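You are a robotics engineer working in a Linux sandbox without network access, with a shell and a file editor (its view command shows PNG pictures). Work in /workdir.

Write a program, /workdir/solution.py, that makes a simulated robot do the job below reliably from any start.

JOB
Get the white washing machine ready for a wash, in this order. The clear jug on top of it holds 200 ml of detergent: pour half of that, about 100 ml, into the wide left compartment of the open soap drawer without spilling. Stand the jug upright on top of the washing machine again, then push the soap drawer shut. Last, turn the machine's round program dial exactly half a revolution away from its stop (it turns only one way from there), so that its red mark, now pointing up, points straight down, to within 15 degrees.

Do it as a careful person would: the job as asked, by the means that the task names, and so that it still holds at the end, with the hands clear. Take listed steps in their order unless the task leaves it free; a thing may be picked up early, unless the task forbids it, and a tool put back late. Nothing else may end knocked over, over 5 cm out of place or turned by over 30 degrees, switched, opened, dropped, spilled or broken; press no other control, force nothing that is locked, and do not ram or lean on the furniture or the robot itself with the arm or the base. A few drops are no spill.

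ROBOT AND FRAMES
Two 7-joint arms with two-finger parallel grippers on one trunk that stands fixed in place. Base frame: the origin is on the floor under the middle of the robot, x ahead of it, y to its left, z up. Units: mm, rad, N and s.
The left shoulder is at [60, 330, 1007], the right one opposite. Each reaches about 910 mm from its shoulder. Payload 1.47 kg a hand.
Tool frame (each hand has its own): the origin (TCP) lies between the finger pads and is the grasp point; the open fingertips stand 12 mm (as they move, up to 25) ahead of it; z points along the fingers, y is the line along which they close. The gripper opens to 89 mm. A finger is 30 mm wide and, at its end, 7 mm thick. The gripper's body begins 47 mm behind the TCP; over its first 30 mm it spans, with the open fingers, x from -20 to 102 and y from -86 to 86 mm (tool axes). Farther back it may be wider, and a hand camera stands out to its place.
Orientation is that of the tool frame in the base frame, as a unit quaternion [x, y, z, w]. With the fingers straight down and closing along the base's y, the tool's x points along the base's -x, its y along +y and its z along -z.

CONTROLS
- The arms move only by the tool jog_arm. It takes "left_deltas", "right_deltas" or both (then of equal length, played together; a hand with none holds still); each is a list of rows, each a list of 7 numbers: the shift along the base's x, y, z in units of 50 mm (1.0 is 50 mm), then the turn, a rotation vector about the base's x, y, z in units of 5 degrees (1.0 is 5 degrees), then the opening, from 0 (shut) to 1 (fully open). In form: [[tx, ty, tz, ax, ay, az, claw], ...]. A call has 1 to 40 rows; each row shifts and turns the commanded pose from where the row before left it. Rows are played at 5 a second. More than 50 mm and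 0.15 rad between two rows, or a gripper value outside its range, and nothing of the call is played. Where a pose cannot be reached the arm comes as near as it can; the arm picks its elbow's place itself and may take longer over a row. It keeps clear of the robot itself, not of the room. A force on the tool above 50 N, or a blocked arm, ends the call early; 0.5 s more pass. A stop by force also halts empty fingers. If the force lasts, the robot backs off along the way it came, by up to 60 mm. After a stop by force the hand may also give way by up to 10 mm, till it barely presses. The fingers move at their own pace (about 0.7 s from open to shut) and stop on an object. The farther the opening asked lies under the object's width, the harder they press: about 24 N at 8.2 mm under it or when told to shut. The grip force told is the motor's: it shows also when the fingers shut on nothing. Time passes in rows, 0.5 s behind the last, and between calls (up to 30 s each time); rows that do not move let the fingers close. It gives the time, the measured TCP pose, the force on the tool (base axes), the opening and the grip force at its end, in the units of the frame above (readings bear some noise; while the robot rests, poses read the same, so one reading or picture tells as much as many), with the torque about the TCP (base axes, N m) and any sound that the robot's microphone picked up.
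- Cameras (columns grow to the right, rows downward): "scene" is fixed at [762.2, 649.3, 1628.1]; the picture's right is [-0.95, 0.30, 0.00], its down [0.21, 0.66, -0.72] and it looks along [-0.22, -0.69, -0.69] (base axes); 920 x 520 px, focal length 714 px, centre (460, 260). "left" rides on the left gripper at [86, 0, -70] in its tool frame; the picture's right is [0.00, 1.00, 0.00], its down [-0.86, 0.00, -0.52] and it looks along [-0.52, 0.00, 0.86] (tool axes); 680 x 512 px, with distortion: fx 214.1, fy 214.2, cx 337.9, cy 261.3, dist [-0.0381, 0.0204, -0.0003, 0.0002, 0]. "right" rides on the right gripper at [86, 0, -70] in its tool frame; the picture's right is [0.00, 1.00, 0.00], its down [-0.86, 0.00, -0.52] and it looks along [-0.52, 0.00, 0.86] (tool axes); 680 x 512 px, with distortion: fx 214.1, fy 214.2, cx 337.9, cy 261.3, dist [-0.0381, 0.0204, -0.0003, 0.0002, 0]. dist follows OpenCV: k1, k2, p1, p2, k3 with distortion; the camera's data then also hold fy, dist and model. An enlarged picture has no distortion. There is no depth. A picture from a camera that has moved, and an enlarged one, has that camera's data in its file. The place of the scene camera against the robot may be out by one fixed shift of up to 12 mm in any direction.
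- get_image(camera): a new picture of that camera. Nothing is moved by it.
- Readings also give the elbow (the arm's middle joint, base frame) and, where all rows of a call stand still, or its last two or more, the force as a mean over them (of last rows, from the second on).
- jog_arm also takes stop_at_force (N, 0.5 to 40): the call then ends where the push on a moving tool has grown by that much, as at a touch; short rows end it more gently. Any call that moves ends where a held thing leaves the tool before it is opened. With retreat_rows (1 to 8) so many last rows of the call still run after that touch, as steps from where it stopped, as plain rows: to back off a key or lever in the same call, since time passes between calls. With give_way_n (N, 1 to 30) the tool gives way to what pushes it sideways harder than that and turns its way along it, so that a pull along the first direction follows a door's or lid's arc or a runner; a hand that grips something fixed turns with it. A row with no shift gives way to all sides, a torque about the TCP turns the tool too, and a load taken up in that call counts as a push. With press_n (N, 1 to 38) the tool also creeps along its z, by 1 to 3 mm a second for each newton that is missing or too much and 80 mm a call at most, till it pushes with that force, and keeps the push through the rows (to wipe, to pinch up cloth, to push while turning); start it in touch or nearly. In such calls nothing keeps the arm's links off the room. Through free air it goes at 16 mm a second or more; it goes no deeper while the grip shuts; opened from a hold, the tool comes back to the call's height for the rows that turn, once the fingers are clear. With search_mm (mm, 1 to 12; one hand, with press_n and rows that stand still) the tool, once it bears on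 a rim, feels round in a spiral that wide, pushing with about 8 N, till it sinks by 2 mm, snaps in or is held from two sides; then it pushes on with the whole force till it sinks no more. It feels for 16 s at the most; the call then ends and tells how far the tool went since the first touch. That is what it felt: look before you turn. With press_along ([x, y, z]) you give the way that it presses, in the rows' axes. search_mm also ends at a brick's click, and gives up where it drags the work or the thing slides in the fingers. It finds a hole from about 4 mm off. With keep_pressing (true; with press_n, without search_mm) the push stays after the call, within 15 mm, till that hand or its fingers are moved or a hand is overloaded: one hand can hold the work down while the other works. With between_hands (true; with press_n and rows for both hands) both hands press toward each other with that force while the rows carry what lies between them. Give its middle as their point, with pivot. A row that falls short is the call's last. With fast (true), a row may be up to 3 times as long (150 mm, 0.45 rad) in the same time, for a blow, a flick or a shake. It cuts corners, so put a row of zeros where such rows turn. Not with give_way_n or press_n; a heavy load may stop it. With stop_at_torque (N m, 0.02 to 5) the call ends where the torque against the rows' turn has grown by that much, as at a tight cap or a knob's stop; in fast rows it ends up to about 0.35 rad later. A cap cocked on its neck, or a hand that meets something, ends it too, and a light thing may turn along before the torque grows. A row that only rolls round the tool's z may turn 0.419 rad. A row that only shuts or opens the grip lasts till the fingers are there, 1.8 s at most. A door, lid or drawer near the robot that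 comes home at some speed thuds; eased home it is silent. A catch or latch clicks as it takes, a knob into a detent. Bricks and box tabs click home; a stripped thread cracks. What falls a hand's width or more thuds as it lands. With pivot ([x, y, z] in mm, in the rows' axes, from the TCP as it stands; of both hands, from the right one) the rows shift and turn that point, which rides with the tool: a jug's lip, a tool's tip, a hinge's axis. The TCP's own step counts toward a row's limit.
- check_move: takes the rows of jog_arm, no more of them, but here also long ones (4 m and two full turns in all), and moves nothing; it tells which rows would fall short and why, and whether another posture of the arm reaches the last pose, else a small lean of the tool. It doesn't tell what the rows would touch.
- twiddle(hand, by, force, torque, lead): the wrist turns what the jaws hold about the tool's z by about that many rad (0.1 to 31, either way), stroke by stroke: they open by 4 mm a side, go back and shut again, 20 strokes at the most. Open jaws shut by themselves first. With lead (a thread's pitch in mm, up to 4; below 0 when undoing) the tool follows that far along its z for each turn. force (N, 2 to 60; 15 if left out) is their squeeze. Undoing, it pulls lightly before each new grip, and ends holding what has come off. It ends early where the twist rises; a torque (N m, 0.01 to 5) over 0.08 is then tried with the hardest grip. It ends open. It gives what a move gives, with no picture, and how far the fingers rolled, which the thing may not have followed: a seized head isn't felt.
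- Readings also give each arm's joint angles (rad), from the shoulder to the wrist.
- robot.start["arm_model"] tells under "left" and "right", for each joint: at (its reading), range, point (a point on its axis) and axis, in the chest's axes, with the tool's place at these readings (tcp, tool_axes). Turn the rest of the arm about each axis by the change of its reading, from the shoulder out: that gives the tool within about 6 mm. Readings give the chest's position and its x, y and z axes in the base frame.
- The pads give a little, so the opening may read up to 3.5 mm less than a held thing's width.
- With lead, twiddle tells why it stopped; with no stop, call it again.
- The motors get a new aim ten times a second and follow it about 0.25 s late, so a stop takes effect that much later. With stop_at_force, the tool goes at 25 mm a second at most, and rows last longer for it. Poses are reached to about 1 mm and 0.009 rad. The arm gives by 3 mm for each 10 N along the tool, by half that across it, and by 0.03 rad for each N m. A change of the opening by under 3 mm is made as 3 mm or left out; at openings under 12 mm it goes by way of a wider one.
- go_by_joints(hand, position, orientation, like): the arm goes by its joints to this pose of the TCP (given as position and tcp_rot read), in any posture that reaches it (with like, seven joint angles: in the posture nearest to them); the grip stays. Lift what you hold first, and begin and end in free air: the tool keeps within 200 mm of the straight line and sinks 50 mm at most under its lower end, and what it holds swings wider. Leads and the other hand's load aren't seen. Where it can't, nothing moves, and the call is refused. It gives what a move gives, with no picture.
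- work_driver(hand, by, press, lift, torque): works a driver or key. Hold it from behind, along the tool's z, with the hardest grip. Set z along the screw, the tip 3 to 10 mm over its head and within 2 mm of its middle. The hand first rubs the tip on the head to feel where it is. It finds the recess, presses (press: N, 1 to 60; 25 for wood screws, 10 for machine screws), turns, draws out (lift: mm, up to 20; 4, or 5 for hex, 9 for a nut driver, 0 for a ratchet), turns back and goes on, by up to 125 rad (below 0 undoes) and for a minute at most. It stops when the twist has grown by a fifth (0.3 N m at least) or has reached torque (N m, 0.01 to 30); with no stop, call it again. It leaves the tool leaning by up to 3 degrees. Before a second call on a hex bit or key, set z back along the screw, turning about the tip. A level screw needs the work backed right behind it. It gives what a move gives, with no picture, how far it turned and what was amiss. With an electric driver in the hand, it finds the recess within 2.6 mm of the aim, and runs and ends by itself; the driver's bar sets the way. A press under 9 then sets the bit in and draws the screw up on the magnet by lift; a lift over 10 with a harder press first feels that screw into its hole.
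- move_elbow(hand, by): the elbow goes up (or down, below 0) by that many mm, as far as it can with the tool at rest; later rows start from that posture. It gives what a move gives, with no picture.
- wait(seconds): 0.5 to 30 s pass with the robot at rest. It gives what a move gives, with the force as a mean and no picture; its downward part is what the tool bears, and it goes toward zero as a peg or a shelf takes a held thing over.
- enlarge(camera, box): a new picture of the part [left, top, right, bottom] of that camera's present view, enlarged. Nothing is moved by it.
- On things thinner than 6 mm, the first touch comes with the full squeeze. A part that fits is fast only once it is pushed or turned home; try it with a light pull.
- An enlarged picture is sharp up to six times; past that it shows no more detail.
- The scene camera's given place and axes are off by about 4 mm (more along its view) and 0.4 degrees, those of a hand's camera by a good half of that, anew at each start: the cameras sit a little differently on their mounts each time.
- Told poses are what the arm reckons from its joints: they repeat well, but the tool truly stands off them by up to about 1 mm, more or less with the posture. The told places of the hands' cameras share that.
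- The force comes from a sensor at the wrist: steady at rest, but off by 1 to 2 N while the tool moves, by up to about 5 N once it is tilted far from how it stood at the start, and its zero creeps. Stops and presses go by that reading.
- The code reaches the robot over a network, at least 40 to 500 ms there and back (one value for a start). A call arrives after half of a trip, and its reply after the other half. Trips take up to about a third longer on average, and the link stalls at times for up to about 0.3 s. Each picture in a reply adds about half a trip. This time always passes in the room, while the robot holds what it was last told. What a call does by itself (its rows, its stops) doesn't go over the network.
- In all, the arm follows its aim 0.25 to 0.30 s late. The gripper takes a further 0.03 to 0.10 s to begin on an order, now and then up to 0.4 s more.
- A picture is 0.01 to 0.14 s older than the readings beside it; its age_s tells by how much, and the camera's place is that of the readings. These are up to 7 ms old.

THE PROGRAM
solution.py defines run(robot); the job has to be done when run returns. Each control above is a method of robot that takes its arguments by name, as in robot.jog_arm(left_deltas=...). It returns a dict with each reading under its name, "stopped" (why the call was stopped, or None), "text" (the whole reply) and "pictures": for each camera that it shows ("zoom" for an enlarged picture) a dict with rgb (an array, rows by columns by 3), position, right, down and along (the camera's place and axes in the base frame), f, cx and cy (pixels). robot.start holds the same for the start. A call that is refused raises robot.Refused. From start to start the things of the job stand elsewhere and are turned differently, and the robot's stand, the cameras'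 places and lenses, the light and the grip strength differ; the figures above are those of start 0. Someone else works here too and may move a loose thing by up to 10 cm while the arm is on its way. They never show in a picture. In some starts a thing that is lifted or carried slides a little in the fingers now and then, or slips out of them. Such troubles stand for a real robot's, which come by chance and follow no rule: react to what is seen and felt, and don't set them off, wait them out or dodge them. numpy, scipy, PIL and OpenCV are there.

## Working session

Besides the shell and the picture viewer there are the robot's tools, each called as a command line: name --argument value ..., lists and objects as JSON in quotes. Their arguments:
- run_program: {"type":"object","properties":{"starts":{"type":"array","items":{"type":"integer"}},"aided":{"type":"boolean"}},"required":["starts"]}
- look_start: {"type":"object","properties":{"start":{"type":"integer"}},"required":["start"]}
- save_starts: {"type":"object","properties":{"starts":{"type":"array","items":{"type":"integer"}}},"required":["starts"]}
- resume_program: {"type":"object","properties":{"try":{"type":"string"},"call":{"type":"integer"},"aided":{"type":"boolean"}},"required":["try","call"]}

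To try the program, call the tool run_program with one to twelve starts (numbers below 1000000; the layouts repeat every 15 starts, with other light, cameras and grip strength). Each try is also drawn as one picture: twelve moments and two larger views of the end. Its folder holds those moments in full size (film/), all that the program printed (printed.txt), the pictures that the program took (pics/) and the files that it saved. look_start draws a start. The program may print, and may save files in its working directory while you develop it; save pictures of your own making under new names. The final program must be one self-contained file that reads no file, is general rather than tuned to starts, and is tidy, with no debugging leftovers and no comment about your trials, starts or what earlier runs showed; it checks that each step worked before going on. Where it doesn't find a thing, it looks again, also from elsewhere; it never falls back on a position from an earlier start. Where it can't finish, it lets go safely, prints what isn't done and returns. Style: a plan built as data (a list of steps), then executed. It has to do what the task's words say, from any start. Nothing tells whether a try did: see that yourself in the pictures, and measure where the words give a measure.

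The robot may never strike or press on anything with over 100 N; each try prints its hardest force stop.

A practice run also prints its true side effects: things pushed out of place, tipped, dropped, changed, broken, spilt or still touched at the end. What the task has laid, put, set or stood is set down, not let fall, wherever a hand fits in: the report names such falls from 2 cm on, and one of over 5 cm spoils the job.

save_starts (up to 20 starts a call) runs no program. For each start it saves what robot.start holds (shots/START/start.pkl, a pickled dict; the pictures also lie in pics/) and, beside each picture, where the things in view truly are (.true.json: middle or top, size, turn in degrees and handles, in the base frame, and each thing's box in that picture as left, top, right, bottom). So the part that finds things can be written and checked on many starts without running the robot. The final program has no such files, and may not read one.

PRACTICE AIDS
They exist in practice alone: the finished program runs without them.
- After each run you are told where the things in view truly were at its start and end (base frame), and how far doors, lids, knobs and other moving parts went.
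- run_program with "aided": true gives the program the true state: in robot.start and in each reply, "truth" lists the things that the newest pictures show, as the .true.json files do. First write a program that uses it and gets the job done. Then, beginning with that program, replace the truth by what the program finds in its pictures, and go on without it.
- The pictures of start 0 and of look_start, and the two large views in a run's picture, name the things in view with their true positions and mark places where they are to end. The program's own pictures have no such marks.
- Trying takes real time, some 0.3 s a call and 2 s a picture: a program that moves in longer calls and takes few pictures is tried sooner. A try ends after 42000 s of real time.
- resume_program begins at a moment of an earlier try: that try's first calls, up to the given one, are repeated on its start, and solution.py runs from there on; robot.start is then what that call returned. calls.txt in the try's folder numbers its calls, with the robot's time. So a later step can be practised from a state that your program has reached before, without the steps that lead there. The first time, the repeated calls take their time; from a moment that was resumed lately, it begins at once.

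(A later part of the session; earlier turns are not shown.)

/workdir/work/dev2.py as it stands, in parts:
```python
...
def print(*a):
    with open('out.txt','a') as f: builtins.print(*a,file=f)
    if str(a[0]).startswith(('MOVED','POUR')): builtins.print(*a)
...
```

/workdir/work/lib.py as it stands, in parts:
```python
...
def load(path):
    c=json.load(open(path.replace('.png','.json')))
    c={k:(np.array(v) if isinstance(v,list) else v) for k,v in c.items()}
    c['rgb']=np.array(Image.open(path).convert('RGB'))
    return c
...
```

```bash
cd /workdir; cat src/e_find.py; cat work/spy.py work/build.sh
```

```text
# ----------------------------------------------------------------------------------- finding

YAWS = np.arange(-180, 180, 1.0)
# The detergent's edge pieces: round its surface, the far and the near part of that, along its floor and its flanks.
SURFACE, FAR, NEAR, FLOOR, FLANKS = np.r_[0:32], np.r_[0:6, 26:32], np.r_[10:22], np.r_[33:43], np.r_[44:50]
StandingJug = collections.namedtuple("StandingJug", "place level quality handles")
HeldJug = collections.namedtuple("HeldJug", "pose level quality")


def grid(*axes):
    return np.stack(np.meshgrid(*axes, indexing="ij"), -1).reshape(-1, len(axes)).astype(float)


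def placements(x, y, z, yaw):
    """A batch of upright poses."""
    poses = np.tile(np.eye(4), (len(x), 1, 1))
    poses[:, :3, :3] = Rotation.from_rotvec(np.radians(yaw)[:, None] * Z).as_matrix()
    poses[:, 0, 3], poses[:, 1, 3], poses[:, 2, 3] = x, y, z
    return poses


def nudged(jug, nudges):
    """A batch of the jug's poses, each shifted and turned a little about the middle of its handle."""
    moves = np.tile(np.eye(4), (len(nudges), 1, 1))
    moves[:, :3, :3] = Rotation.from_rotvec(np.radians(nudges[:, 3:6])).as_matrix()
    moves[:, :3, 3] = nudges[:, :3]
    return jug @ shift(BAR_X, 0, GRIP_Z) @ moves @ shift(-BAR_X, 0, -GRIP_Z)


def carry(poses, points):
    """The points (one set, or a set for each pose) as each of a batch of poses places them."""
    flat = points.reshape(len(points), -1, 3) @ poses[:, :3, :3].transpose(0, 2, 1) + poses[:, None, :3, 3]
    return flat.reshape(len(poses), *points.shape[1:])


def chain(points):
    """Edge pieces between the successive points of a line."""
    return np.stack([points[..., :-1, :], points[..., 1:, :]], -2)


def line(a, b, count):
    return chain(np.linspace(a, b, count + 1))


def rate(score, candidates):
    return np.concatenate([score(part) for part in np.array_split(candidates, len(candidates) // 2000 + 1)])


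def climb(score, start, spread, rounds=9, count=240):
    """Seek the best score near a start by drawing ever closer clouds of candidates."""
    random, mean, cover = np.random.default_rng(0), np.array(start, float), np.diag(np.square(spread, dtype=float))
    for _ in range(rounds):
        candidates = np.vstack([mean, random.multivariate_normal(mean, cover, count)])
        best = candidates[np.argsort(-score(candidates))[:count // 8]]
        cover = 0.75 * (best - mean).T @ (best - mean) / len(best) + 0.15 * cover
        mean = best.mean(0)
    return mean, score(mean[None])[0]


def match(views, edges, blur):
    """Mean match of batches of edges in the views, forgiving misses by about blur mm."""
    middle = edges[0].mean((0, 1))
    return np.mean([view.edge_match(edges, blur * view.pixels_per_mm(middle)).mean(1) for view in views], 0)


LEDGE_EDGES = np.concatenate([
    line((0, 133, LEDGE_Z), (0, 247, LEDGE_Z), 8), line((-LEDGE_OUT, 133, 765), (-LEDGE_OUT, 247, 765), 8),
    *(line((-LEDGE_OUT + 3, y, LEDGE_Z), (-3, y, LEDGE_Z), 5) for y in LEDGE_Y)])
TRAY_EDGES = np.concatenate([
    line((3, 92, 818), (3, 288, 818), 8), line((19, 92, 820), (19, 288, 820), 10),
    *(line((45, y + 0.5, 814), (135, y + 0.5, 814), 9) for y in TRAY_WALLS)])
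DIAL_EDGES = chain(ring(21, 0, 32)[[*range(32), 0]][:, ::-1] + (-DIAL_HEIGHT, DIAL_Y, DIAL_Z))
BODY_EDGES = np.concatenate([line((-1, -120, 834), (-1, 280, 834), 20), DIAL_EDGES[::2]])


def drawer_score(views, blur):
    edges = np.concatenate([LEDGE_EDGES, TRAY_EDGES])[None]
    return lambda at: match(views, carry(placements(at[:, 0], at[:, 1], 0, at[:, 2]), edges), blur)


def spot_drawer(views):
    """Rough (x, y, yaw) of the open drawer's face, sought all over the space before the robot."""
    candidates = grid(np.arange(250, 700, 6), np.arange(-420, 200, 6), np.arange(-15, 16, 5))
    scores = rate(drawer_score(views, 3.0), candidates)
    return max((climb(drawer_score(views, 2.0), candidates[index], (4, 4, 2), 5, 80)
                for index in np.argsort(-scores)[:12]), key=lambda found: found[1])[0]


def fit_machine(view, rough):
    """The machine's (x, y, yaw) and the drawer's slide from a close-up, and how well they match it."""
    at = climb(drawer_score([view], 2.5), rough, (6, 6, 1.5))[0]
    at, quality = climb(drawer_score([view], 0.8), at, (2, 2, 0.5))
    face, slides = shift(*at[:2]) @ turn(Z, at[2]), np.arange(100.0, 205)
    scores = match([view], apply(face, BODY_EDGES + slides[:, None, None, None] * X), 1.0)
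    slide = slides[scores.argmax()]
    return np.array([*apply(face, slide * X)[:2], at[2], slide]), quality, scores.max()


def top_shade(view, machine):
    """The colour of the machine's bare top in this view."""
    pixels = view.project(apply(machine, grid(np.arange(20, 300, 12), np.arange(-270, 280, 12), [TOP_Z])))
    shades = view.sample(view.shades, pixels[((pixels > 1) & (pixels < view.size - 2)).all(1)])
    shades = shades[shades.mean(1) >= np.percentile(shades.mean(1), 40)] if len(shades) > 20 else view.shades
    return np.median(shades.reshape(-1, 3), 0)


def colour_parts(shades):
    """Brightness, blue against red, and green against both."""
    red, green, blue = np.moveaxis(shades, -1, 0)
    return (red + green + blue) / 3, blue - red, green - (red + blue) / 2


def detergent_map(view, white):
    """How like the detergent, seen through the jug, each pixel is beside a white surface."""
    light, blue, green = colour_parts(cv2.GaussianBlur(view.shades, (0, 0), 1.0) - white)
    return np.exp(-((light + 0.85) / 0.35) ** 4 - ((blue - 0.2) / 0.16) ** 4 - ((green + 0.05) / 0.1) ** 4)


def arcs(radius, z, angles):
    radius, z, angles = np.broadcast_arrays(radius, z, angles)
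    return np.stack([radius * np.cos(angles), radius * np.sin(angles), z], -1)


def jug_edges(view, poses, levels):
    """The edges that a view shows of a batch of jugs: (vessel, detergent, handle, inner wall)."""
    eye = np.einsum("nji,nj->ni", poses[:, :3, :3], view.pose[:3, 3] - poses[:, :3, 3])
    toward = np.arctan2(eye[:, 1], eye[:, 0])[:, None]
    reach, full = np.hypot(eye[:, 0], eye[:, 1])[:, None], np.linspace(-np.pi, np.pi, 33)

    def graze(inset):
        return np.arccos(np.clip((jug_radius(eye[:, 2:]) - inset) / reach, -1, 1))

    def flanks(inset, heights):
        return [chain(arcs(jug_radius(heights) - inset, heights, toward + side * graze(inset))) for side in (1, -1)]

    def front(inset, z):
        return chain(arcs(jug_radius(z) - inset, z, toward + graze(inset) * np.linspace(-1, 1, 13)))

    surface = arcs(1.0, 0.0, toward + full)
    slope = -(surface * poses[:, None, 2, :3]).sum(-1) / poses[:, 2:3, 2]
    heights = levels[:, None] + slope * (jug_radius(levels[:, None]) - JUG_WALL)
    vessel = [chain(arcs(RIM_RADIUS, JUG_HEIGHT, toward + full)), front(0.0, 0.0),
              *flanks(0.0, np.linspace(5, 145, 15))]
    detergent = [chain(arcs(jug_radius(heights) - JUG_WALL, heights, toward + full)), front(JUG_WALL, JUG_FLOOR),
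                 *flanks(JUG_WALL, JUG_FLOOR + (levels[:, None] - JUG_FLOOR) * np.linspace(0, 1, 4))]
    across = np.cross(np.gradient(HANDLE, axis=0), HANDLE - eye[:, None])
    across *= BAR_RADIUS / np.linalg.norm(across, axis=-1, keepdims=True)
    handle = [chain(HANDLE + across), chain(HANDLE - across)]
    inner = [chain(arcs(RIM_RADIUS - JUG_WALL, JUG_HEIGHT, toward + full)), *flanks(JUG_WALL, np.linspace(45, 145, 11))]
    return [carry(poses, np.concatenate(part, 1)) for part in (vessel, detergent, handle, inner)]


def jug_score(view, poses, levels, blur, weights):
    parts = zip(jug_edges(view, poses, levels), weights)
    return sum(weight * match([view], edges, blur) for edges, weight in parts if weight) / sum(weights)


def spot_jug(views, machine):
    """Rough place of the jug's foot, sought all over the machine's top."""
    places = apply(machine, grid(np.arange(30, DEPTH - 30, 6), np.arange(30 - HALF_WIDTH, HALF_WIDTH - 30, 6), [TOP_Z]))
    inside = np.vstack([ring(radius, z, 8) for radius in (15, 34) for z in (10, 22)])
    scores = []
    for view in views:
        likeness = detergent_map(view, top_shade(view, machine))
        within, around = (view.sample(likeness, view.project(places[:, None] + points)).mean(1)
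                          for points in (inside, ring(66, 0, 16)))
        scores.append(within - around)
    return places[np.sum(scores, 0).argmax()]


def fit_jug(view, place, level):
    """The standing jug near a rough place, with how well its handle matches at each of the YAWS."""
    def score(blur):
        return lambda at: (jug_score(view, placements(*at.T[:3], np.zeros(len(at))), at[:, 3], blur, (1, 2, 0))
                           - 4e-4 * (at[:, 2] - TOP_Z) ** 2)

    at = climb(score(2.5), (*place[:2], TOP_Z, level), (9, 9, 2, 5), 8)[0]
    at = climb(score(1.0), at, (2, 2, 2, 2), 7)[0]
    at = climb(score(0.5), at, (0.7, 0.7, 0.7, 0.7), 7)[0]
    turned, levels = placements(*np.tile(at[:3], (len(YAWS), 1)).T, YAWS), np.full(len(YAWS), at[3])
    quality = jug_score(view, turned[:1], levels[:1], 0.8, (1, 1, 0))[0]
    return StandingJug(at[:2], at[3], quality, jug_score(view, turned, levels, 1.2, (0, 0, 1)))


def detergent_contrast(view, poses, levels):
    """How much darker and bluer the picture is just inside the detergent's outline than outside, from -1 to 1.

    At the top the change may come at the far edge of the surface or, where that mirrors, at its near edge.
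    """
    middles, up = jug_edges(view, poses, levels)[1].mean(-2), poses[:, None, :3, 2]

    def step(part, inward):
        inside, outside = (view.project(middles[:, part] + mm * inward) for mm in (1.3, -1.3))
        return np.tanh((view.sample(view.inkiness, inside) - view.sample(view.inkiness, outside)) / 0.3).mean(1)

    across = (middles[:, FLANKS].mean(1, keepdims=True) - middles[:, FLANKS]) / FOOT_RADIUS
    return 0.4 * step(FLOOR, up) + 0.4 * np.maximum(step(FAR, -up), step(NEAR, -up)) + 0.2 * step(FLANKS, across)


def fit_level(view, expected):
    """A jug that hangs about as expected, seen from outside: its pose, its level, and how well they match.

    The search goes by the middle of the surface (along and across the line of sight), the jug's lean
    and the depth at its near wall, so that the detergent stays put in the picture while the lean is sought.
    """
    middle = apply(expected, (0, 0, 25))
    sight = (middle - view.pose[:3, 3]) / np.linalg.norm(middle - view.pose[:3, 3])
    across = np.cross(sight, Z) / np.linalg.norm(np.cross(sight, Z))
    axes, near = np.array([sight, across, np.cross(across, sight)]), np.cross(across, Z)

    def jugs(at):
        poses = np.tile(np.eye(4), (len(at), 1, 1))
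        poses[:, :3, :3] = Rotation.from_rotvec(np.radians(at[:, 3:5]) @ (across, near)).as_matrix()
        levels = np.clip(at[:, 5] - (FOOT_RADIUS - JUG_WALL) * poses[:, :3, 2] @ near, 5, 70)
        poses[:, :3, 3] = middle + at[:, :3] @ axes - levels[:, None] * poses[:, :3, 2]
        return poses, levels

    def score(blur, vessel, contrast):
        return lambda at: (jug_score(view, *jugs(at), blur, (vessel, 1, 0)) - 1e-4 * at[:, 0] ** 2
                           + (contrast and contrast * detergent_contrast(view, *jugs(at))))

    def refine(candidates, rough, fine, spread, count):
        starts = candidates[np.argsort(-rate(rough, candidates))[:count]]
        return max((climb(fine, at, spread, 6, 120) for at in starts), key=lambda found: found[1])[0]

    at = refine(grid([0], np.arange(-21, 22, 3), np.arange(-30, 31, 2), [0], [0], np.arange(6, 52, 2)),
                score(1.5, 0, 1), score(0.8, 0, 1), (4, 1.5, 1, 1.5, 1.5, 1), 5)
    leans, fuller = np.arange(-12, 13, 1), np.arange(-12, 12.1, 0.5)[:, None] * np.r_[axes @ Z, 0, 0, 1]
    for _ in range(2):
        at = refine(np.vstack([at, grid(np.arange(-20, 21, 4), at[1:2], at[2:3], leans, leans, at[5:])]),
                    score(0.9, 2, 0), score(0.5, 1, 0), (2, 0.5, 0.5, 0.5, 0.5, 0.6), 7)
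        at = refine(at + fuller, score(0.5, 0.5, 0.1), score(0.4, 1, 0.1), (1.5, 0.3, 0.3, 0.4, 0.4, 0.4), 4)
    at = climb(score(0.4, 1, 0), at, (1, 0.2, 0.2, 0.2, 0.2, 0.3))[0]
    poses, levels = jugs(at[None])
    return HeldJug(poses[0], levels[0], score(0.5, 1, 1)(at[None])[0] / 2)


def fit_jug_in_hand(view, expected, level):
    """The upright jug as the holding hand's camera sees it, slid in the fingers or not, and how well it matches."""
    def score(blur):
        def rated(at):
            vessel, detergent, handle, inner = jug_edges(view, nudged(expected, at), level + at[:, 6])
            above_fingers = handle.reshape(len(at), 2, -1, 2, 3)[:, :, :5].reshape(len(at), -1, 2, 3)
            parts = (vessel, 0.46), (detergent[:, SURFACE], 0.28), (above_fingers, 0.14), (inner, 0.12)
            strain = at ** 2 @ (3e-4, 3e-4, 3e-4, 0, 1e-3, 0, 1e-3)
            return sum(weight * match([view], edges, blur) for edges, weight in parts) - strain
        return rated

    twists = np.arange(-13.5, 14, 1.5)
    candidates = grid([0], (-2, 0, 2), (-4, -2, 0, 2), twists, np.arange(-4, 3, 1.5), twists, [0])
    starts = candidates[np.argsort(-rate(score(1.2), candidates))[:6]]
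    found = [climb(score(0.6), at, (1, 1, 1, 1, 0.8, 1, 1), 8, 160) for at in starts]
    at, quality = climb(score(0.35), max(found, key=lambda one: one[1])[0], [0.4] * 7)
    return nudged(expected, at[None])[0], quality


def find_things(views, machine, jug):
    """Boxes in the machine frame to keep out of: the top behind the jug, and what stands on it farther front."""
    back = max(DEPTH / 2, apply(np.linalg.inv(machine), jug[:3, 3])[0] + RIM_RADIUS + 15)
    heights = TOP_Z + np.arange(8, 320, 12)
    cells = grid(np.arange(20, back, 10), np.arange(25 - HALF_WIDTH, HALF_WIDTH - 20, 10), heights)
    filled = np.hypot(*(apply(machine, cells) - jug[:3, 3])[:, :2].T) > RIM_RADIUS + 30
    for view in views:
        light, blue, green = colour_parts(cv2.GaussianBlur(view.shades, (0, 0), 0.6) - top_shade(view, machine))
        bare = (light > -0.7) & (np.abs(blue) < 0.3) & (np.abs(green) < 0.2)
        margin = 1 + 2 * round(8 * view.pixels_per_mm(jug[:3, 3]))
        bare = cv2.erode(bare.astype(np.float32), np.ones((margin, margin)))
        filled &= view.sample(bare, view.project(apply(machine, cells))) < 0.5
    tall = 12 * np.cumprod(filled.reshape(-1, len(heights)), 1).sum(1)
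    places, boxes = cells[::len(heights), :2], [[(back + 10, -HALF_WIDTH, 0), (DEPTH, HALF_WIDTH, TOP_Z + 310)]]
    for strip in np.arange(-HALF_WIDTH, HALF_WIDTH, 60):
        part = (places[:, 1] >= strip) & (places[:, 1] < strip + 60) & (tall > 12)
        if part.sum() >= 4:
            boxes.append([(*(places[part].min(0) - 5), 0), (*(places[part].max(0) + 5), TOP_Z + tall[part].max() - 20)])
    return boxes


def detergent_in_drawer(view, room):
    """The share of the wide compartment's floor that looks blue."""
    floor = grid(np.arange(50, 120, 5) - room.slide, np.linspace(TRAY_WALLS[2] + 12, TRAY_WALLS[3] - 12, 12), [750])
    shades = view.sample(view.shades, view.project(apply(room.machine, floor))) - top_shade(view, room.machine)
    return np.mean(colour_parts(shades)[1] > 0.25)


def seen_slide(view, machine):
    """How far the drawer stands out, by the edges of its ledge."""
    slides = np.arange(-10.0, 200)
    return slides[match([view], apply(machine, LEDGE_EDGES - slides[:, None, None, None] * X), 1.5).argmax()]


def fit_dial(views, dial):
    """The dial's pose from close-ups of its round face, and how well it matches."""
    face = DIAL_EDGES - (0, DIAL_Y, DIAL_Z)

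    def score(blur):
        return lambda at: match(views, apply(dial, face + at[:, None, None]), blur)

    offsets = grid(*[np.arange(-16, 17, 1.6)] * 3)
    at, quality = climb(score(0.3), offsets[rate(score(0.9), offsets).argmax()], (1, 1, 1))
    return dial @ shift(*at), quality


def mark_angle(view, dial):
    """Where the red mark points, clockwise from straight up, or None where it isn't seen."""
    angles, radii = np.radians(np.arange(0.0, 360.0))[:, None], np.linspace(12, 21, 7)
    points = arcs(radii, -DIAL_HEIGHT - 1.0, angles)[..., [2, 1, 0]] * (1, -1, 1)
    red, green, blue = np.moveaxis(view.sample(view.shades, view.project(apply(dial, points))), -1, 0)
    redness = (red - (green + blue) / 2 > 0.6).mean(1)
    if redness.max() < 0.5:
        return None
    return np.degrees(np.angle((redness * np.exp(1j * angles[:, 0])).sum()))


# ---- development wrapper (not part of the solution)
import pickle,builtins,inspect,time
np.set_printoptions(precision=2,suppress=True,linewidth=200,legacy='1.25')
def note(*a):
    with open('out.txt','a') as f: builtins.print(*a,file=f)
class Spy:
    def __init__(s,robot): s.r=robot;s.start=robot.start;s.Refused=robot.Refused;s.last=robot.start;s.log=[];s.truth={};s.n=0;s.job=None;s.see(robot.start)
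    def see(s,r):
        for t in r.get('truth') or []: s.truth[t['name']]=t
    def __getattr__(s,n):
        def f(**k):
            st=[x.function for x in inspect.stack(0)[1:12] if x.function in vars(Job)]
            try: r=getattr(s.r,n)(**k)
            except s.Refused as e: note('   REFUSED',n,st,str(e)[:200]);raise
            s.n+=1
            if 'time_s' in r: s.last=r
            for l in r['text'].split('\n'):
                if any(w in l for w in ('sound','heard','short','stopp','left the','click','thud')): note('   >>',s.n,n,st[:1],l[:110])
            if n=='go_by_joints': note('   swing',s.n,k['hand'],st[:3],np.array(r[k['hand']+'_joint angles']),'dq',np.abs(np.array(r[k['hand']+'_joint angles'])-k['like']).max().round(2))
            if 'twist_dial' in st[:1]: note('      F',[np.array(r[a+'_wrist_force']) for a in('left','right') if a+'_deltas' in k],[np.array(r[a+'_wrist_torque']) for a in('left','right') if a+'_deltas' in k])
            for c,p in r['pictures'].items():
                s.see(r)
                q=dict(p);q['rgb']=cv2.imencode('.png',p['rgb'])[1]
                s.log.append(dict(tag=st[0] if st else '',stack=st,n=s.n,cam=k.get('camera'),pic=q,truth=r.get('truth'),extra=dict(grip=getattr(s.job,'grip',None),holder=getattr(getattr(s.job,'holder',None),'name',None),jug=getattr(s.job,'jug',None),level=getattr(s.job,'level',None),machine=getattr(getattr(s.job,'room',None),'machine',None)),read={a:b for a,b in s.last.items() if a not in('pictures','truth','text')}))
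            return r
        return f
SPY=[None]
def brief(x):
    if isinstance(x,StandingJug): return f"{x.place.round(1)} ml {volume(x.level):.0f} q{x.quality:.2f} yaw {YAWS[x.handles.argmax()]} h{x.handles.max():.2f}"
    if isinstance(x,HeldJug): return f"{brief(x.pose)} ml {volume(x.level):.0f} q{x.quality:.2f}"
    if isinstance(x,Way): return f"way {x.merit:.2f} {[d.bearing if isinstance(d,PourPath) else d for d in (x.detail if isinstance(x.detail,tuple) else (x.detail,)) if not isinstance(d,np.ndarray)]}"
    if isinstance(x,Arm): return x.name
    if isinstance(x,np.ndarray) and x.shape==(4,4): return f"{x[:3,3].round(1)} yaw {yaw_of(x):.1f} tilt {tilt_of(x):.1f}"
    if isinstance(x,(tuple,list)): return '('+', '.join(map(brief,x))+')'
    if isinstance(x,(float,np.floating)): return f"{x:.2f}"
    return str(x)
def traced(f,name,args=False):
    def g(*a,**k):
        r=f(*a,**k);t=SPY[0].truth.get('water jug')
        note(f"{SPY[0].n:3d} t{SPY[0].last['time_s']:.0f}",name,brief(a[1:]) if args else '',brief(r),f"TRUE {t['centre']} {t['yaw']} tilt {t['tilt']}" if t and SPY[0].start.get('truth') and name in('see_jug','measure','fit_jug_in_hand') else '');return r
    return g
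for _n in ('fit_machine','fit_jug','fit_level','fit_jug_in_hand','fit_dial','mark_angle','seen_slide','detergent_in_drawer','spot_jug','spot_drawer'): globals()[_n]=traced(globals()[_n],_n)
for _n in ('begin','see_jug','take_hold','measure','follow_slide','turn_jug'): setattr(Job,_n,traced(getattr(Job,_n),_n))
Job.drain=traced(Job.drain,'drain',True)
_sd=Job.set_down
def _set_down(self,place):
    a=self.holder;_sd(self,place);note('    set down at',(a.pose@np.linalg.inv(self.grip))[:3,3]-place[:3,3],'grip',brief(self.grip))
Job.set_down=_set_down
_init=Job.__init__
def _job(self,robot): _init(self,robot);robot.job=self
Job.__init__=_job
_run=run
def run(robot):
    SPY[0]=Spy(robot)
    try: _run(SPY[0])
    except Exception as e:
        import traceback;note(traceback.format_exc());raise RuntimeError(repr(e)) from None
    finally: note('END t',SPY[0].last['time_s'],'calls',SPY[0].n);pickle.dump(SPY[0].log,open('log.pkl','wb'))
#!/bin/bash
cd /workdir; cat src/{a_head,b_arm,c_paths,d_view,e_find,f_job}.py > solution.py
[ "$1" = dev ] && cat work/spy.py >> solution.py
python -c "import ast;ast.parse(open('solution.py').read())" && wc -l solution.py
```

```bash
cd /workdir; ls runs/023_start34; cat runs/023_start34/out.txt | cut -c1-220 | tail -70; cat runs/023_start34/printed.txt | tail; tail -20 runs/023_start34/calls.txt | cut -c1-260
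```

```text
calls.txt
film
film.png
log.pkl
out.txt
pics
printed.txt
solution.py
  4 t4 spot_drawer  [ 352.16 -150.37   -0.18] 
  5 t4 fit_machine  ([ 511.52 -149.8    -0.88  159.  ], 0.62, 0.53) 
  6 t4 fit_machine  ([ 515.03 -154.52   -1.1   161.  ], 0.62, 0.47) 
 10 t12 spot_jug  [623.15 -44.04 850.  ] 
 11 t12 fit_jug  [603.2 -41.1] ml 201 q0.70 yaw 43.0 h0.54 
 12 t12 fit_jug  [606.2 -47.4] ml 198 q0.68 yaw 42.0 h0.65 
 13 t12 fit_jug  [606.5 -45.5] ml 211 q0.63 yaw 42.0 h0.69 
 13 t12 see_jug  [604.7 -44.3 850. ] yaw 42.0 tilt 0.0 
   swing 14 left ['begin', 'go', 'park'] [-0.23 -0.95 -0.27  2.11 -0.24  1.95  1.1 ] dq 0.05
 14 t21 begin  (left, way 0.00 [None]) 
   swing 15 right ['begin', 'go', 'park'] [-0.35 -0.93 -0.23  2.12 -0.2   1.93  1.02] dq 0.03
 15 t27 begin  (right, way 0.00 [None]) 
   swing 17 left ['begin', 'fetch_jug', 'take_jug'] [ 1.38 -0.9  -0.93  2.59 -0.18  0.15 -0.56] dq 0.01
 17 t32 begin  (left, way -0.25 [115]) 
 19 t34 fit_jug  [608.2 -46.8] ml 194 q0.58 yaw 43.0 h0.84 
 19 t34 see_jug  [608.2 -46.8 850. ] yaw 43.0 tilt 0.0 
 21 t37 fit_jug  [608.1 -46.2] ml 198 q0.63 yaw 43.0 h0.79 
 21 t37 see_jug  [608.1 -46.2 850. ] yaw 43.0 tilt 0.0 
 23 t39 fit_jug  [608.3 -46.3] ml 199 q0.66 yaw 43.0 h0.72 
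 23 t39 see_jug  [608.3 -46.3 850. ] yaw 43.0 tilt 0.0 
 25 t45 take_hold  True 
 27 t51 fit_level  [412.4 131.5 952.4] yaw 0.0 tilt 1.1 ml 199 q0.76 
   swing 28 right ['begin', 'level_readings', 'measure'] [ 0.82 -0.98 -1.42  1.88  0.43  2.29 -0.17] dq 0.34
 28 t57 begin  (right, way 0.78 [60]) 
 31 t66 fit_level  [410.4 148.2 943.3] yaw 0.0 tilt 4.2 ml 202 q0.67 
 31 t66 measure  202.48 
 32 t66 fit_jug_in_hand  ([415.9 135.5 947.6] yaw 113.1 tilt 0.4, 0.42) 
 32 t66 follow_slide  False 
 40 t108 drain (79.16) None 
 41 t108 fit_level  [411.2 131.7 950.8] yaw 0.0 tilt 0.7 ml 107 q0.78 
   swing 42 right ['begin', 'level_readings', 'measure'] [ 0.81 -0.95 -1.42  1.88  0.44  2.29 -0.2 ] dq 0.37
 42 t113 begin  (right, way 0.78 [60]) 
 45 t122 fit_level  [411.2 139.7 943.1] yaw 0.0 tilt 2.1 ml 108 q0.66 
 45 t122 measure  108.14 
 46 t122 fit_jug_in_hand  ([412.8 137.2 946.4] yaw 112.4 tilt 0.5, 0.43) 
 46 t122 follow_slide  False 
 48 t132 fit_jug_in_hand  ([609.  -45.8 876.7] yaw 43.0 tilt 1.1, 0.42) 
 48 t132 follow_slide  False 
   >> 50 jog_arm ['set_down'] stopped in row 12 (left hand): the force on the tool changed by as much as was asked; the commanded pose now l
    set down at [-0.87 -0.53  2.48] grip [90.8  3.6 96.6] yaw -100.0 tilt 114.0
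 54 t145 fit_jug  [608.3 -46.9] ml 103 q0.57 yaw 44.0 h0.85 
 55 t145 fit_jug  [606.7 -46.7] ml 117 q0.75 yaw 42.0 h0.81 
 55 t145 see_jug  [608.3 -46.9 850. ] yaw 43.0 tilt 0.0 
   swing 59 right ['begin', 'shut_drawer'] [ 1.65  0.1  -0.14  1.77 -0.98  1.84  2.06] dq 0.07
 59 t163 begin  (right, way 0.00 [None]) 
   >> 60 jog_arm ['shut_drawer'] right hand out of reach, approached as far as the arm can: row 6 (row 6: the arm would meet the other arm; sho
   >> 62 jog_arm ['clear_hands'] right hand out of reach, approached as far as the arm can: row 1 (row 1: the arm would meet the other arm; sho
END t 168.7 calls 62
About 94 ml of 202 ml were poured.
Stopped: the right hand did not get where it was sent (out of reach). Not done: shut the soap drawer; turn the dial half a revolution; move the hands clear.
The hands could not be cleared: the right hand did not get where it was sent (out of reach).
43 116.9 s jog_arm
44 117.3 s enlarge
45 121.5 s jog_arm
46 124.5 s enlarge
47 131.6 s jog_arm
48 131.9 s enlarge
49 135.2 s jog_arm
50 138.6 s jog_arm
51 140.7 s jog_arm
52 143.5 s jog_arm
53 145.0 s jog_arm
54 145.4 s enlarge
55 146.3 s enlarge
56 149.1 s jog_arm
57 154.5 s jog_arm
58 159.2 s jog_arm
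59 163.4 s go_by_joints
60 165.6 s jog_arm
61 167.6 s jog_arm
62 168.7 s jog_arm
```

View /workdir/runs/023_start34/film.png

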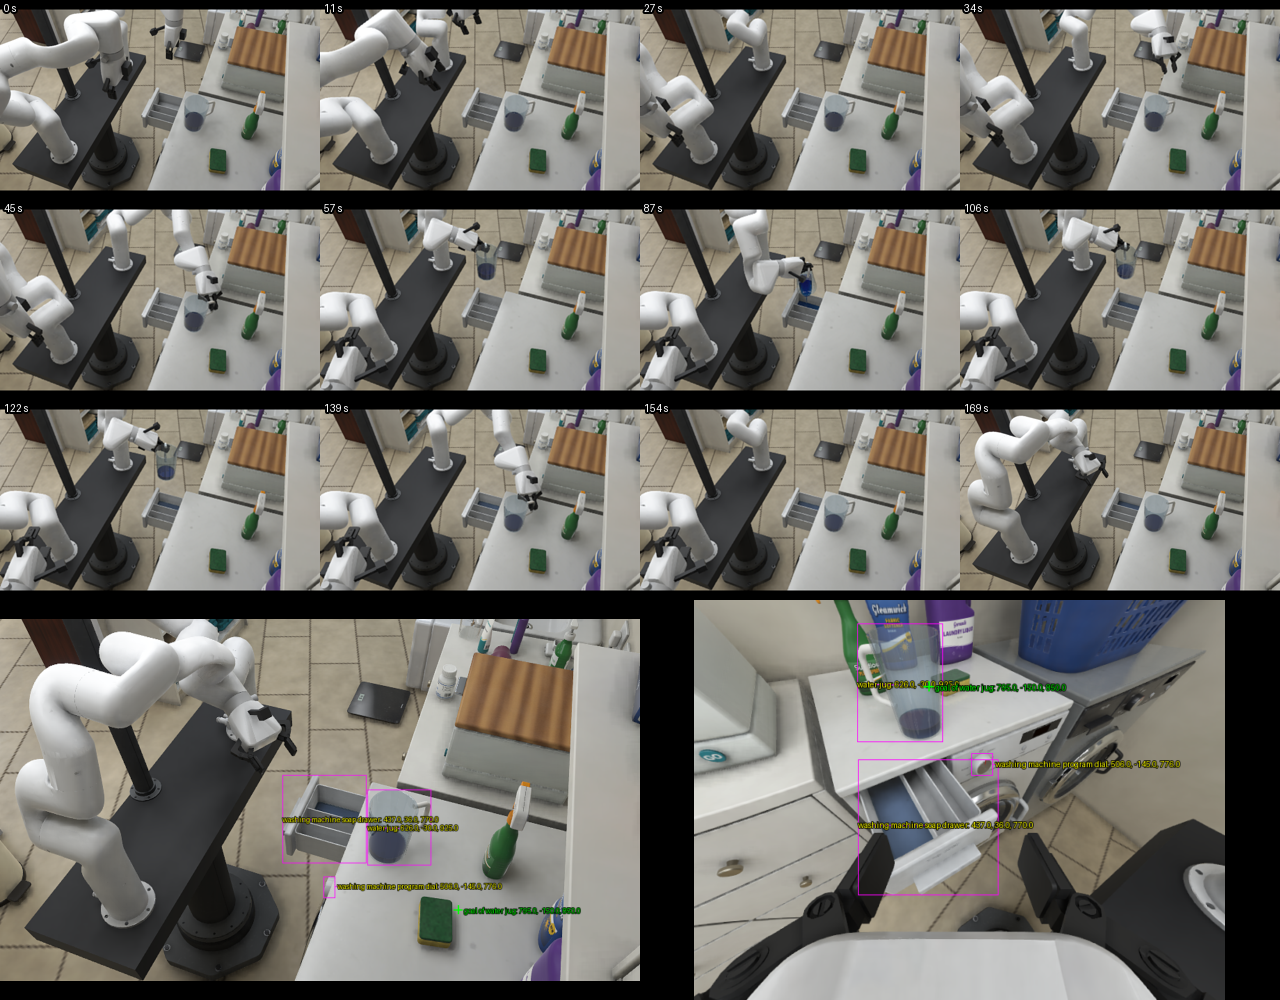

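```bash
cd /workdir; cat work/data.py work/edit.py work/rep.py work/t_watch.py; python - <<'E'
import pickle,numpy as np
L=pickle.load(open('runs/023_start34/log.pkl','rb'))
for e in L[-4:]:
    r=e['read'];print(e['tag'],e['n'],{k:r[k] for k in r if 'joint' in k or 'position' in k or 'elbow' in k})
E
```

```text
import pickle,glob,os,sys,time
from PIL import Image
for n in ('a_head','b_arm','c_paths','d_view','e_find'):
    f=f'/workdir/src/{n}.py'
    if os.path.exists(f): exec(compile(open(f).read(),f,'exec'))
np.set_printoptions(precision=2,suppress=True,linewidth=200)
RUNS={int(p.split('start')[1]):p for p in sorted(glob.glob('/workdir/runs/01[23]_start*'))}
LAY={0:(840,9,-177,616,-150),1:(752,30,133,616,-100),2:(768,32,113,566,-100),3:(684,-65,4,616,-100),4:(608,-46,42,516,-150),5:(666,-124,148,566,-150),6:(781,108,-170,616,-50),7:(655,13,139,566,-100),8:(781,45,-86,566,-100),9:(785,41,108,616,-100),10:(810,-72,82,616,-150),11:(731,30,85,566,-50),12:(754,71,-72,566,-100),13:(664,67,-23,566,-100),14:(688,85,129,516,-50)}
def shots(s,tag=None,cam=None):
    out=[]
    for e in pickle.load(open((RUNS[s] if isinstance(s,int) else s)+'/log.pkl','rb')):
        if (tag is None or e['tag']==tag or (not isinstance(tag,str) and e['tag'] in tag)) and (cam is None or e['cam']==cam):
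            p=dict(e['pic']);p['rgb']=cv2.imdecode(p['rgb'],1);v=View(p);v.e=e;v.tag=e['tag'];v.cam=e['cam']
            v.truth={t['name']:t for t in e['truth'] or []};out.append(v)
    return out
def tool(v,name=None):
    r=v.e['read'];n=name or v.cam;T=shift(*r[n+'_position']);T[:3,:3]=Rotation.from_quat(r[n+'_tcp_rot']).as_matrix();return T
def machine_of(s): return shift(*LAY[s%15][3:])
def true_jug(t,off=23.5): return shift(*t['centre'])@turn(Z,t['yaw'])@turn(Y,-t['tilt'])@shift(-off,0,-75)
def sheet(ims,cols,w,path='/tmp/t.png'):
    ims=[cv2.resize(i,(w,int(i.shape[0]*w/i.shape[1])),interpolation=cv2.INTER_AREA) for i in ims]
    ims=[np.dstack([i]*3) if i.ndim==2 else i for i in ims]
    h=max(i.shape[0] for i in ims);rows=-(-len(ims)//cols);S=np.zeros((rows*h,cols*w,3),np.uint8)
    for k,i in enumerate(ims): S[k//cols*h:k//cols*h+i.shape[0],k%cols*w:k%cols*w+w]=i
    Image.fromarray(S).save(path)
def dots(im,uv,col=(255,0,0),r=1):
    for p in np.asarray(uv).reshape(-1,2):
        if np.all(np.abs(p)<5000): cv2.circle(im,tuple(np.round(p*16).astype(int).tolist()),int(r*16),col,-1,cv2.LINE_AA,4)
    return im
def sub(p,pairs):
    s=open(p).read()
    for a,b in pairs:
        assert s.count(a)==1,(p,a,s.count(a));s=s.replace(a,b)
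    open(p,'w').write(s)
def cut(p,a,b,new):
    s=open(p).read();i=s.index(a);j=s.index(b,i);open(p,'w').write(s[:i]+new+s[j:])
J='src/f_job.py';F='src/e_find.py';P='src/c_paths.py';A='src/b_arm.py';H='src/a_head.py';V='src/d_view.py'
import sys,glob,re
for r in sorted(glob.glob('/workdir/runs/'+sys.argv[1]+'_*'),key=lambda p:int(p.split('start')[1])):
    o=[]
    for l in open(r+'/out.txt'):
        w=l.split()
        g=lambda p:re.search(p,l).group(1)
        if ' fit_level ' in l: o.append(g(r'ml (\S+)')+'q'+g(r'q0\.(\d+)'))
        elif ' measure ' in l: o.append('='+g(r'measure +(\d+)'))
        elif ' drain ' in l: o.append('TIP'+g(r'\((\S+)\)'))
        elif ' follow_slide  True' in l: o.append('slid')
        elif 'fit_jug_in_hand' in l: o.append('h'+g(r'tilt (\S+),')+'q'+g(r', 0\.(\d+)\)'))
        elif 'take_hold  False' in l: o.append('MISS')
        elif 'turn_jug' in l and '>>' not in l and 'swing' not in l and 'REFUSED' not in l: o.append('turned')
        elif 'REFUSED' in l: o.append('refused')
        elif 'set down at' in l: o.append('down'+g(r'at \[.*? +(\S+) *\]'))
        elif 'mark_angle' in l: o.append('m'+w[-1])
        elif 'fit_dial' in l: o.append('dq'+g(r', (\S+)\)'))
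        elif 'seen_slide' in l: o.append('slide'+w[-1])
        elif 'detergent_in' in l: o.append('blue'+w[-1])
        elif 'see_jug  None' in l: o.append('NOJUG')
        elif '>>' in l and 'click' not in l and 'as much as was asked' not in l: o.append('['+' '.join(w[1:])[:90]+']')
        elif 'END' in l: o.append('t'+w[2])
    print(r.split('_start')[1]+':',' '.join(o))
exec(open('/workdir/work/data.py').read())
class Rb: start=pickle.load(open('/workdir/shots/0/start.pkl','rb'))
arms=[Arm(Rb,'left'),Arm(Rb,'right')];arms[0].other,arms[1].other=arms[1],arms[0]
PK=np.array([-1.1,-0.88,0.07,2.12,0.06,1.89,0.53])
def put(a,q): a.joints=q;a.pose=a.forward(q[None])[0][0]
for k in eval(sys.argv[1]):
    x,y,yaw,xf,ym=LAY[k]
    for a in arms: put(a,PK)
    room=Room(shift(xf,ym),160,[[(max(285,x-xf+75),-298,0),(550,298,1160)],[(180,-110,0),(275,2,905)]])
    jug=shift(x,y,850)@turn(Z,yaw);t=time.time()
    W=pouring_ways(room,jug);R=[(*r,a) for a in arms if W and (r:=a.best_start(W,room,40))]
    if not R: print(k,'none');continue
    sc,w,q,a=max(R,key=lambda r:r[0]);grip,pour=w.detail;t1=time.time()-t
    n=len(pour.between(0,LAST_TILT,8))+1;q=a.foresee(np.array(route([w.stops[0],*w.stops[:-n]],30,8))[None],q[None],room)[0][0];put(a,q)
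    t=time.time();V=watching_ways(a.other,pour.at(0));r=a.other.best_start(V,room.beside(pour.at(0)),20) if V else None
    if r:
        cam=r[1].stops[1]@a.other.camera;d=cam[:3,3]-apply(pour.at(0),(0,0,25));put(a.other,r[2])
        ok=a.can_follow([p@grip for p in pour.between(0,LAST_TILT,8)],room)
        print(k,a.name,round(sc,2),pour.bearing,round(t1,1),'watch',len(V),round(r[0],2),round(r[1].merit,2),'bearing',round(np.degrees(np.arctan2(d[1],d[0]))),'dist',round(np.linalg.norm(d)),'rise',round(np.degrees(np.arcsin(d[2]/np.linalg.norm(d)))),'up',r[1].stops[1][:3,0].round(1),ok,round(time.time()-t,1))
    else: print(k,a.name,round(sc,2),pour.bearing,'no watch',len(V))
follow_slide 46 {'left_position': [373.4, 218.0, 1040.8], 'left_joint angles': [1.707, -0.374, -0.469, 2.763, 1.695, -1.333, -0.749], 'left_elbow': [92.1, 389.0, 1296.7], 'right_position': [220.0, -479.7, 1170.1], 'right_joint angles': [0.803, -0.941, -1.428, 1.88, 0.445, 2.299, -0.202], 'right_elbow': [-64.1, -533.0, 1185.9], "right joints allow a turn about the tool's z of": [4.014, -3.84], 'chest position': [0.1, -0.0, 1007.2]}
follow_slide 48 {'left_position': [672.6, 18.4, 973.2], 'left_joint angles': [2.468, -0.977, -1.906, 2.002, -0.278, -0.131, -0.78], 'left_elbow': [287.9, 449.0, 1156.8], 'right_position': [219.8, -479.9, 1169.9], 'right_joint angles': [0.806, -0.942, -1.429, 1.878, 0.445, 2.3, -0.202], 'right_elbow': [-62.8, -533.8, 1185.0], "left joints allow a turn about the tool's z of": [3.142, -5.236], 'chest position': [0.1, -0.0, 1007.2]}
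see_jug 54 {'left_position': [616.0, 101.6, 1083.8], 'left_joint angles': [1.93, -0.867, -1.477, 2.213, -0.274, 0.108, -0.682], 'left_elbow': [186.9, 517.9, 1200.1], 'right_position': [219.8, -479.9, 1169.9], 'right_joint angles': [0.806, -0.942, -1.429, 1.878, 0.445, 2.3, -0.202], 'right_elbow': [-62.8, -533.8, 1185.0], "left joints allow a turn about the tool's z of": [2.967, -4.887], 'chest position': [0.1, -0.0, 1007.2]}
see_jug 55 {'left_position': [616.0, 101.6, 1083.8], 'left_joint angles': [1.93, -0.867, -1.477, 2.213, -0.274, 0.108, -0.682], 'left_elbow': [186.9, 517.9, 1200.1], 'right_position': [219.8, -479.9, 1169.9], 'right_joint angles': [0.806, -0.942, -1.429, 1.878, 0.445, 2.3, -0.202], 'right_elbow': [-62.8, -533.8, 1185.0], "left joints allow a turn about the tool's z of": [2.967, -4.887], 'chest position': [0.1, -0.0, 1007.2]}
```

```bash
cd /workdir; grep -l check_move runs/*/calls.txt | head; grep -h "check_move" -r work/*.py | head -5; grep -h -i "would meet\|out of reach" runs/*/out.txt | cut -c1-200 | sort | uniq -c | sort -rn | head -20
```

```text
runs/002_start0/calls.txt
      1    >> 62 jog_arm ['clear_hands'] right hand out of reach, approached as far as the arm can: row 1 (row 1: the arm would meet the other arm; sho
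      1    >> 60 jog_arm ['shut_drawer'] right hand out of reach, approached as far as the arm can: row 6 (row 6: the arm would meet the other arm; sho
```

```bash
cd /workdir; cat runs/023_start35/out.txt | cut -c1-200 | head -90
```

```text
  4 t3 spot_drawer  [ 396.2  -152.9    -0.47] 
  5 t3 fit_machine  ([ 558.91 -152.42   -0.75  161.  ], 0.69, 0.56) 
  6 t3 fit_machine  ([ 565.98 -151.72    0.2   158.  ], 0.68, 0.75) 
 10 t8 spot_jug  [ 670.57 -126.59  850.  ] 
 11 t8 fit_jug  [ 654.6 -120.9] ml 199 q0.73 yaw 148.0 h0.72 
 12 t8 fit_jug  [ 664.3 -124.2] ml 197 q0.59 yaw 149.0 h0.70 
 13 t8 fit_jug  [ 654.4 -126.6] ml 201 q0.64 yaw 147.0 h0.60 
 13 t8 see_jug  [ 659.4 -122.5  850. ] yaw 148.0 tilt 0.0 
   swing 14 left ['begin', 'go', 'park'] [-0.45 -0.91 -0.2   2.12 -0.16  1.92  0.94] dq 0.02
 14 t15 begin  (left, way 0.00 [None]) 
   swing 15 right ['begin', 'go', 'park'] [-0.45 -0.91 -0.19  2.12 -0.16  1.92  0.95] dq 0.03
 15 t20 begin  (right, way 0.00 [None]) 
   swing 17 right ['begin', 'fetch_jug', 'take_jug'] [-0.44 -0.12  0.26  2.42 -1.32 -1.04  0.83] dq 0.07
 17 t27 begin  (right, way -0.30 [180]) 
 19 t28 fit_jug  [ 677.3 -117.5] ml 164 q0.39 yaw 69.0 h0.31 
 19 t28 see_jug  None 
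 20 t30 take_hold  False 
   swing 21 right ['begin', 'go', 'park'] [-0.45 -0.91 -0.2   2.12 -0.16  1.92  0.95] dq 0.02
 21 t35 begin  (right, way 0.00 [None]) 
   swing 22 left ['begin', 'go', 'lookouts'] [ 1.07 -0.9  -0.19  2.27 -0.45  1.37 -2.48] dq 0.01
 22 t39 begin  (left, way 0.00 [None]) 
   swing 23 right ['begin', 'go', 'lookouts'] [ 1.07 -0.9  -0.19  2.27 -0.45  1.37 -2.48] dq 0.01
 23 t44 begin  (right, way 0.00 [None]) 
 25 t44 spot_jug  [ 670.57 -126.59  850.  ] 
 26 t44 fit_jug  [ 654.  -120.5] ml 200 q0.72 yaw 148.0 h0.76 
 27 t44 fit_jug  [ 664. -124.] ml 198 q0.56 yaw 149.0 h0.79 
 28 t44 fit_jug  [ 654.4 -126.7] ml 201 q0.64 yaw 147.0 h0.62 
 28 t44 see_jug  [ 659.  -122.3  850. ] yaw 148.0 tilt 0.0 
   swing 29 left ['begin', 'go', 'park'] [-0.45 -0.91 -0.19  2.12 -0.16  1.92  0.95] dq 0.03
 29 t51 begin  (left, way 0.00 [None]) 
   swing 30 right ['begin', 'go', 'park'] [-0.46 -0.91 -0.19  2.12 -0.16  1.92  0.94] dq 0.03
 30 t55 begin  (right, way 0.00 [None]) 
   swing 32 right ['begin', 'fetch_jug', 'take_jug'] [-0.44 -0.12  0.27  2.42 -1.32 -1.04  0.83] dq 0.06
 32 t62 begin  (right, way -0.30 [180]) 
 34 t64 fit_jug  [ 676.8 -116.6] ml 171 q0.35 yaw 150.0 h0.37 
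 34 t64 see_jug  None 
 35 t66 take_hold  False 
   swing 36 right ['begin', 'go', 'park'] [-0.45 -0.91 -0.19  2.12 -0.16  1.92  0.94] dq 0.02
 36 t71 begin  (right, way 0.00 [None]) 
   swing 37 left ['begin', 'go', 'lookouts'] [ 1.07 -0.9  -0.19  2.27 -0.45  1.37 -2.48] dq 0.0
 37 t75 begin  (left, way 0.00 [None]) 
   swing 38 right ['begin', 'go', 'lookouts'] [ 1.08 -0.9  -0.2   2.27 -0.46  1.37 -2.48] dq 0.01
 38 t80 begin  (right, way 0.00 [None]) 
 40 t80 spot_jug  [ 670.57 -126.59  850.  ] 
 41 t80 fit_jug  [ 654.2 -120.7] ml 199 q0.71 yaw 148.0 h0.75 
 42 t80 fit_jug  [ 663.8 -124.1] ml 198 q0.57 yaw 149.0 h0.73 
 43 t80 fit_jug  [ 654.4 -126.7] ml 201 q0.65 yaw 147.0 h0.64 
 43 t80 see_jug  [ 659.  -122.4  850. ] yaw 148.0 tilt 0.0 
   swing 44 left ['begin', 'go', 'park'] [-0.45 -0.91 -0.19  2.12 -0.16  1.92  0.94] dq 0.02
 44 t87 begin  (left, way 0.00 [None]) 
   swing 45 right ['begin', 'go', 'park'] [-0.45 -0.91 -0.19  2.12 -0.16  1.92  0.95] dq 0.03
 45 t92 begin  (right, way 0.00 [None]) 
   swing 47 right ['begin', 'fetch_jug', 'take_jug'] [-0.44 -0.12  0.27  2.42 -1.32 -1.03  0.84] dq 0.06
 47 t98 begin  (right, way -0.30 [180]) 
 49 t100 fit_jug  [ 667.7 -119.1] ml 195 q0.43 yaw 149.0 h0.66 
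 49 t100 see_jug  [ 667.7 -119.1  850. ] yaw 149.0 tilt 0.0 
 51 t102 fit_jug  [ 665.3 -119.7] ml 202 q0.55 yaw 150.0 h0.71 
 51 t102 see_jug  [ 665.3 -119.7  850. ] yaw 150.0 tilt 0.0 
 53 t104 fit_jug  [ 664.4 -119.3] ml 205 q0.54 yaw 150.0 h0.58 
 53 t104 see_jug  [ 664.4 -119.3  850. ] yaw 150.0 tilt 0.0 
 55 t108 take_hold  True 
 57 t114 fit_level  [414.3  70.4 947.6] yaw -0.0 tilt 1.3 ml 201 q0.62 
   swing 58 left ['begin', 'level_readings', 'measure'] [ 0.47 -0.91 -1.34  2.03  0.51  2.11 -0.21] dq 0.43
 58 t120 begin  (left, way 0.78 [80]) 
 61 t125 fit_level  [426.5  80.  942.7] yaw 0.0 tilt 1.8 ml 204 q0.75 
 61 t125 measure  203.51 
 62 t125 fit_jug_in_hand  ([419.9  78.1 943.6] yaw 178.3 tilt 1.3, 0.44) 
 62 t125 follow_slide  False 
 70 t163 drain (79.08) None 
 71 t163 fit_level  [413.7  70.5 946.4] yaw -0.0 tilt 1.3 ml 83 q0.66 
   swing 72 left ['begin', 'level_readings', 'measure'] [ 0.46 -0.85 -1.35  2.02  0.52  2.14 -0.26] dq 0.0
 72 t167 begin  (left, way 0.78 [80]) 
 75 t173 fit_level  [426.7  78.7 941.4] yaw -0.0 tilt 1.4 ml 85 q0.77 
 75 t173 measure  84.72 
 76 t173 fit_jug_in_hand  ([420.2  79.2 941.9] yaw 178.8 tilt 1.0, 0.42) 
 76 t173 follow_slide  False 
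 78 t183 fit_jug_in_hand  ([ 663.4 -115.5  873.3] yaw 148.0 tilt 1.0, 0.46) 
 78 t183 follow_slide  False 
   >> 80 jog_arm ['set_down'] stopped in row 14 (right hand): the force on the tool changed by as much as was asked; the commanded pose now 
    set down at [-1.04 -0.73  0.87] grip [90.9  3.9 95.8] yaw -100.0 tilt 102.0
 84 t195 fit_jug  [ 661.7 -116.1] ml 83 q0.45 yaw 149.0 h0.87 
 85 t195 fit_jug  [ 650.3 -125.4] ml 85 q0.61 yaw 146.0 h0.72 
 85 t195 see_jug  [ 661.7 -116.1  850. ] yaw 147.0 tilt 0.0 
   swing 88 right ['begin', 'go', 'park'] [-0.47 -0.91 -0.18  2.12 -0.16  1.92  0.94] dq 0.0
 88 t206 begin  (right, way 0.00 [None]) 
   swing 89 right ['begin', 'shut_drawer'] [ 1.39  0.09  0.02  1.79 -1.03  1.75  2.01] dq 0.21
 89 t209 begin  (right, way 0.00 [None]) 
 91 t211 detergent_in_drawer  0.73 
   >> 94 jog_arm ['shut_drawer'] heard: click
   >> 94 jog_arm ['shut_drawer'] stopped in row 17 (right hand): the force on the tool changed by as much as was asked; the commanded pose now 
```

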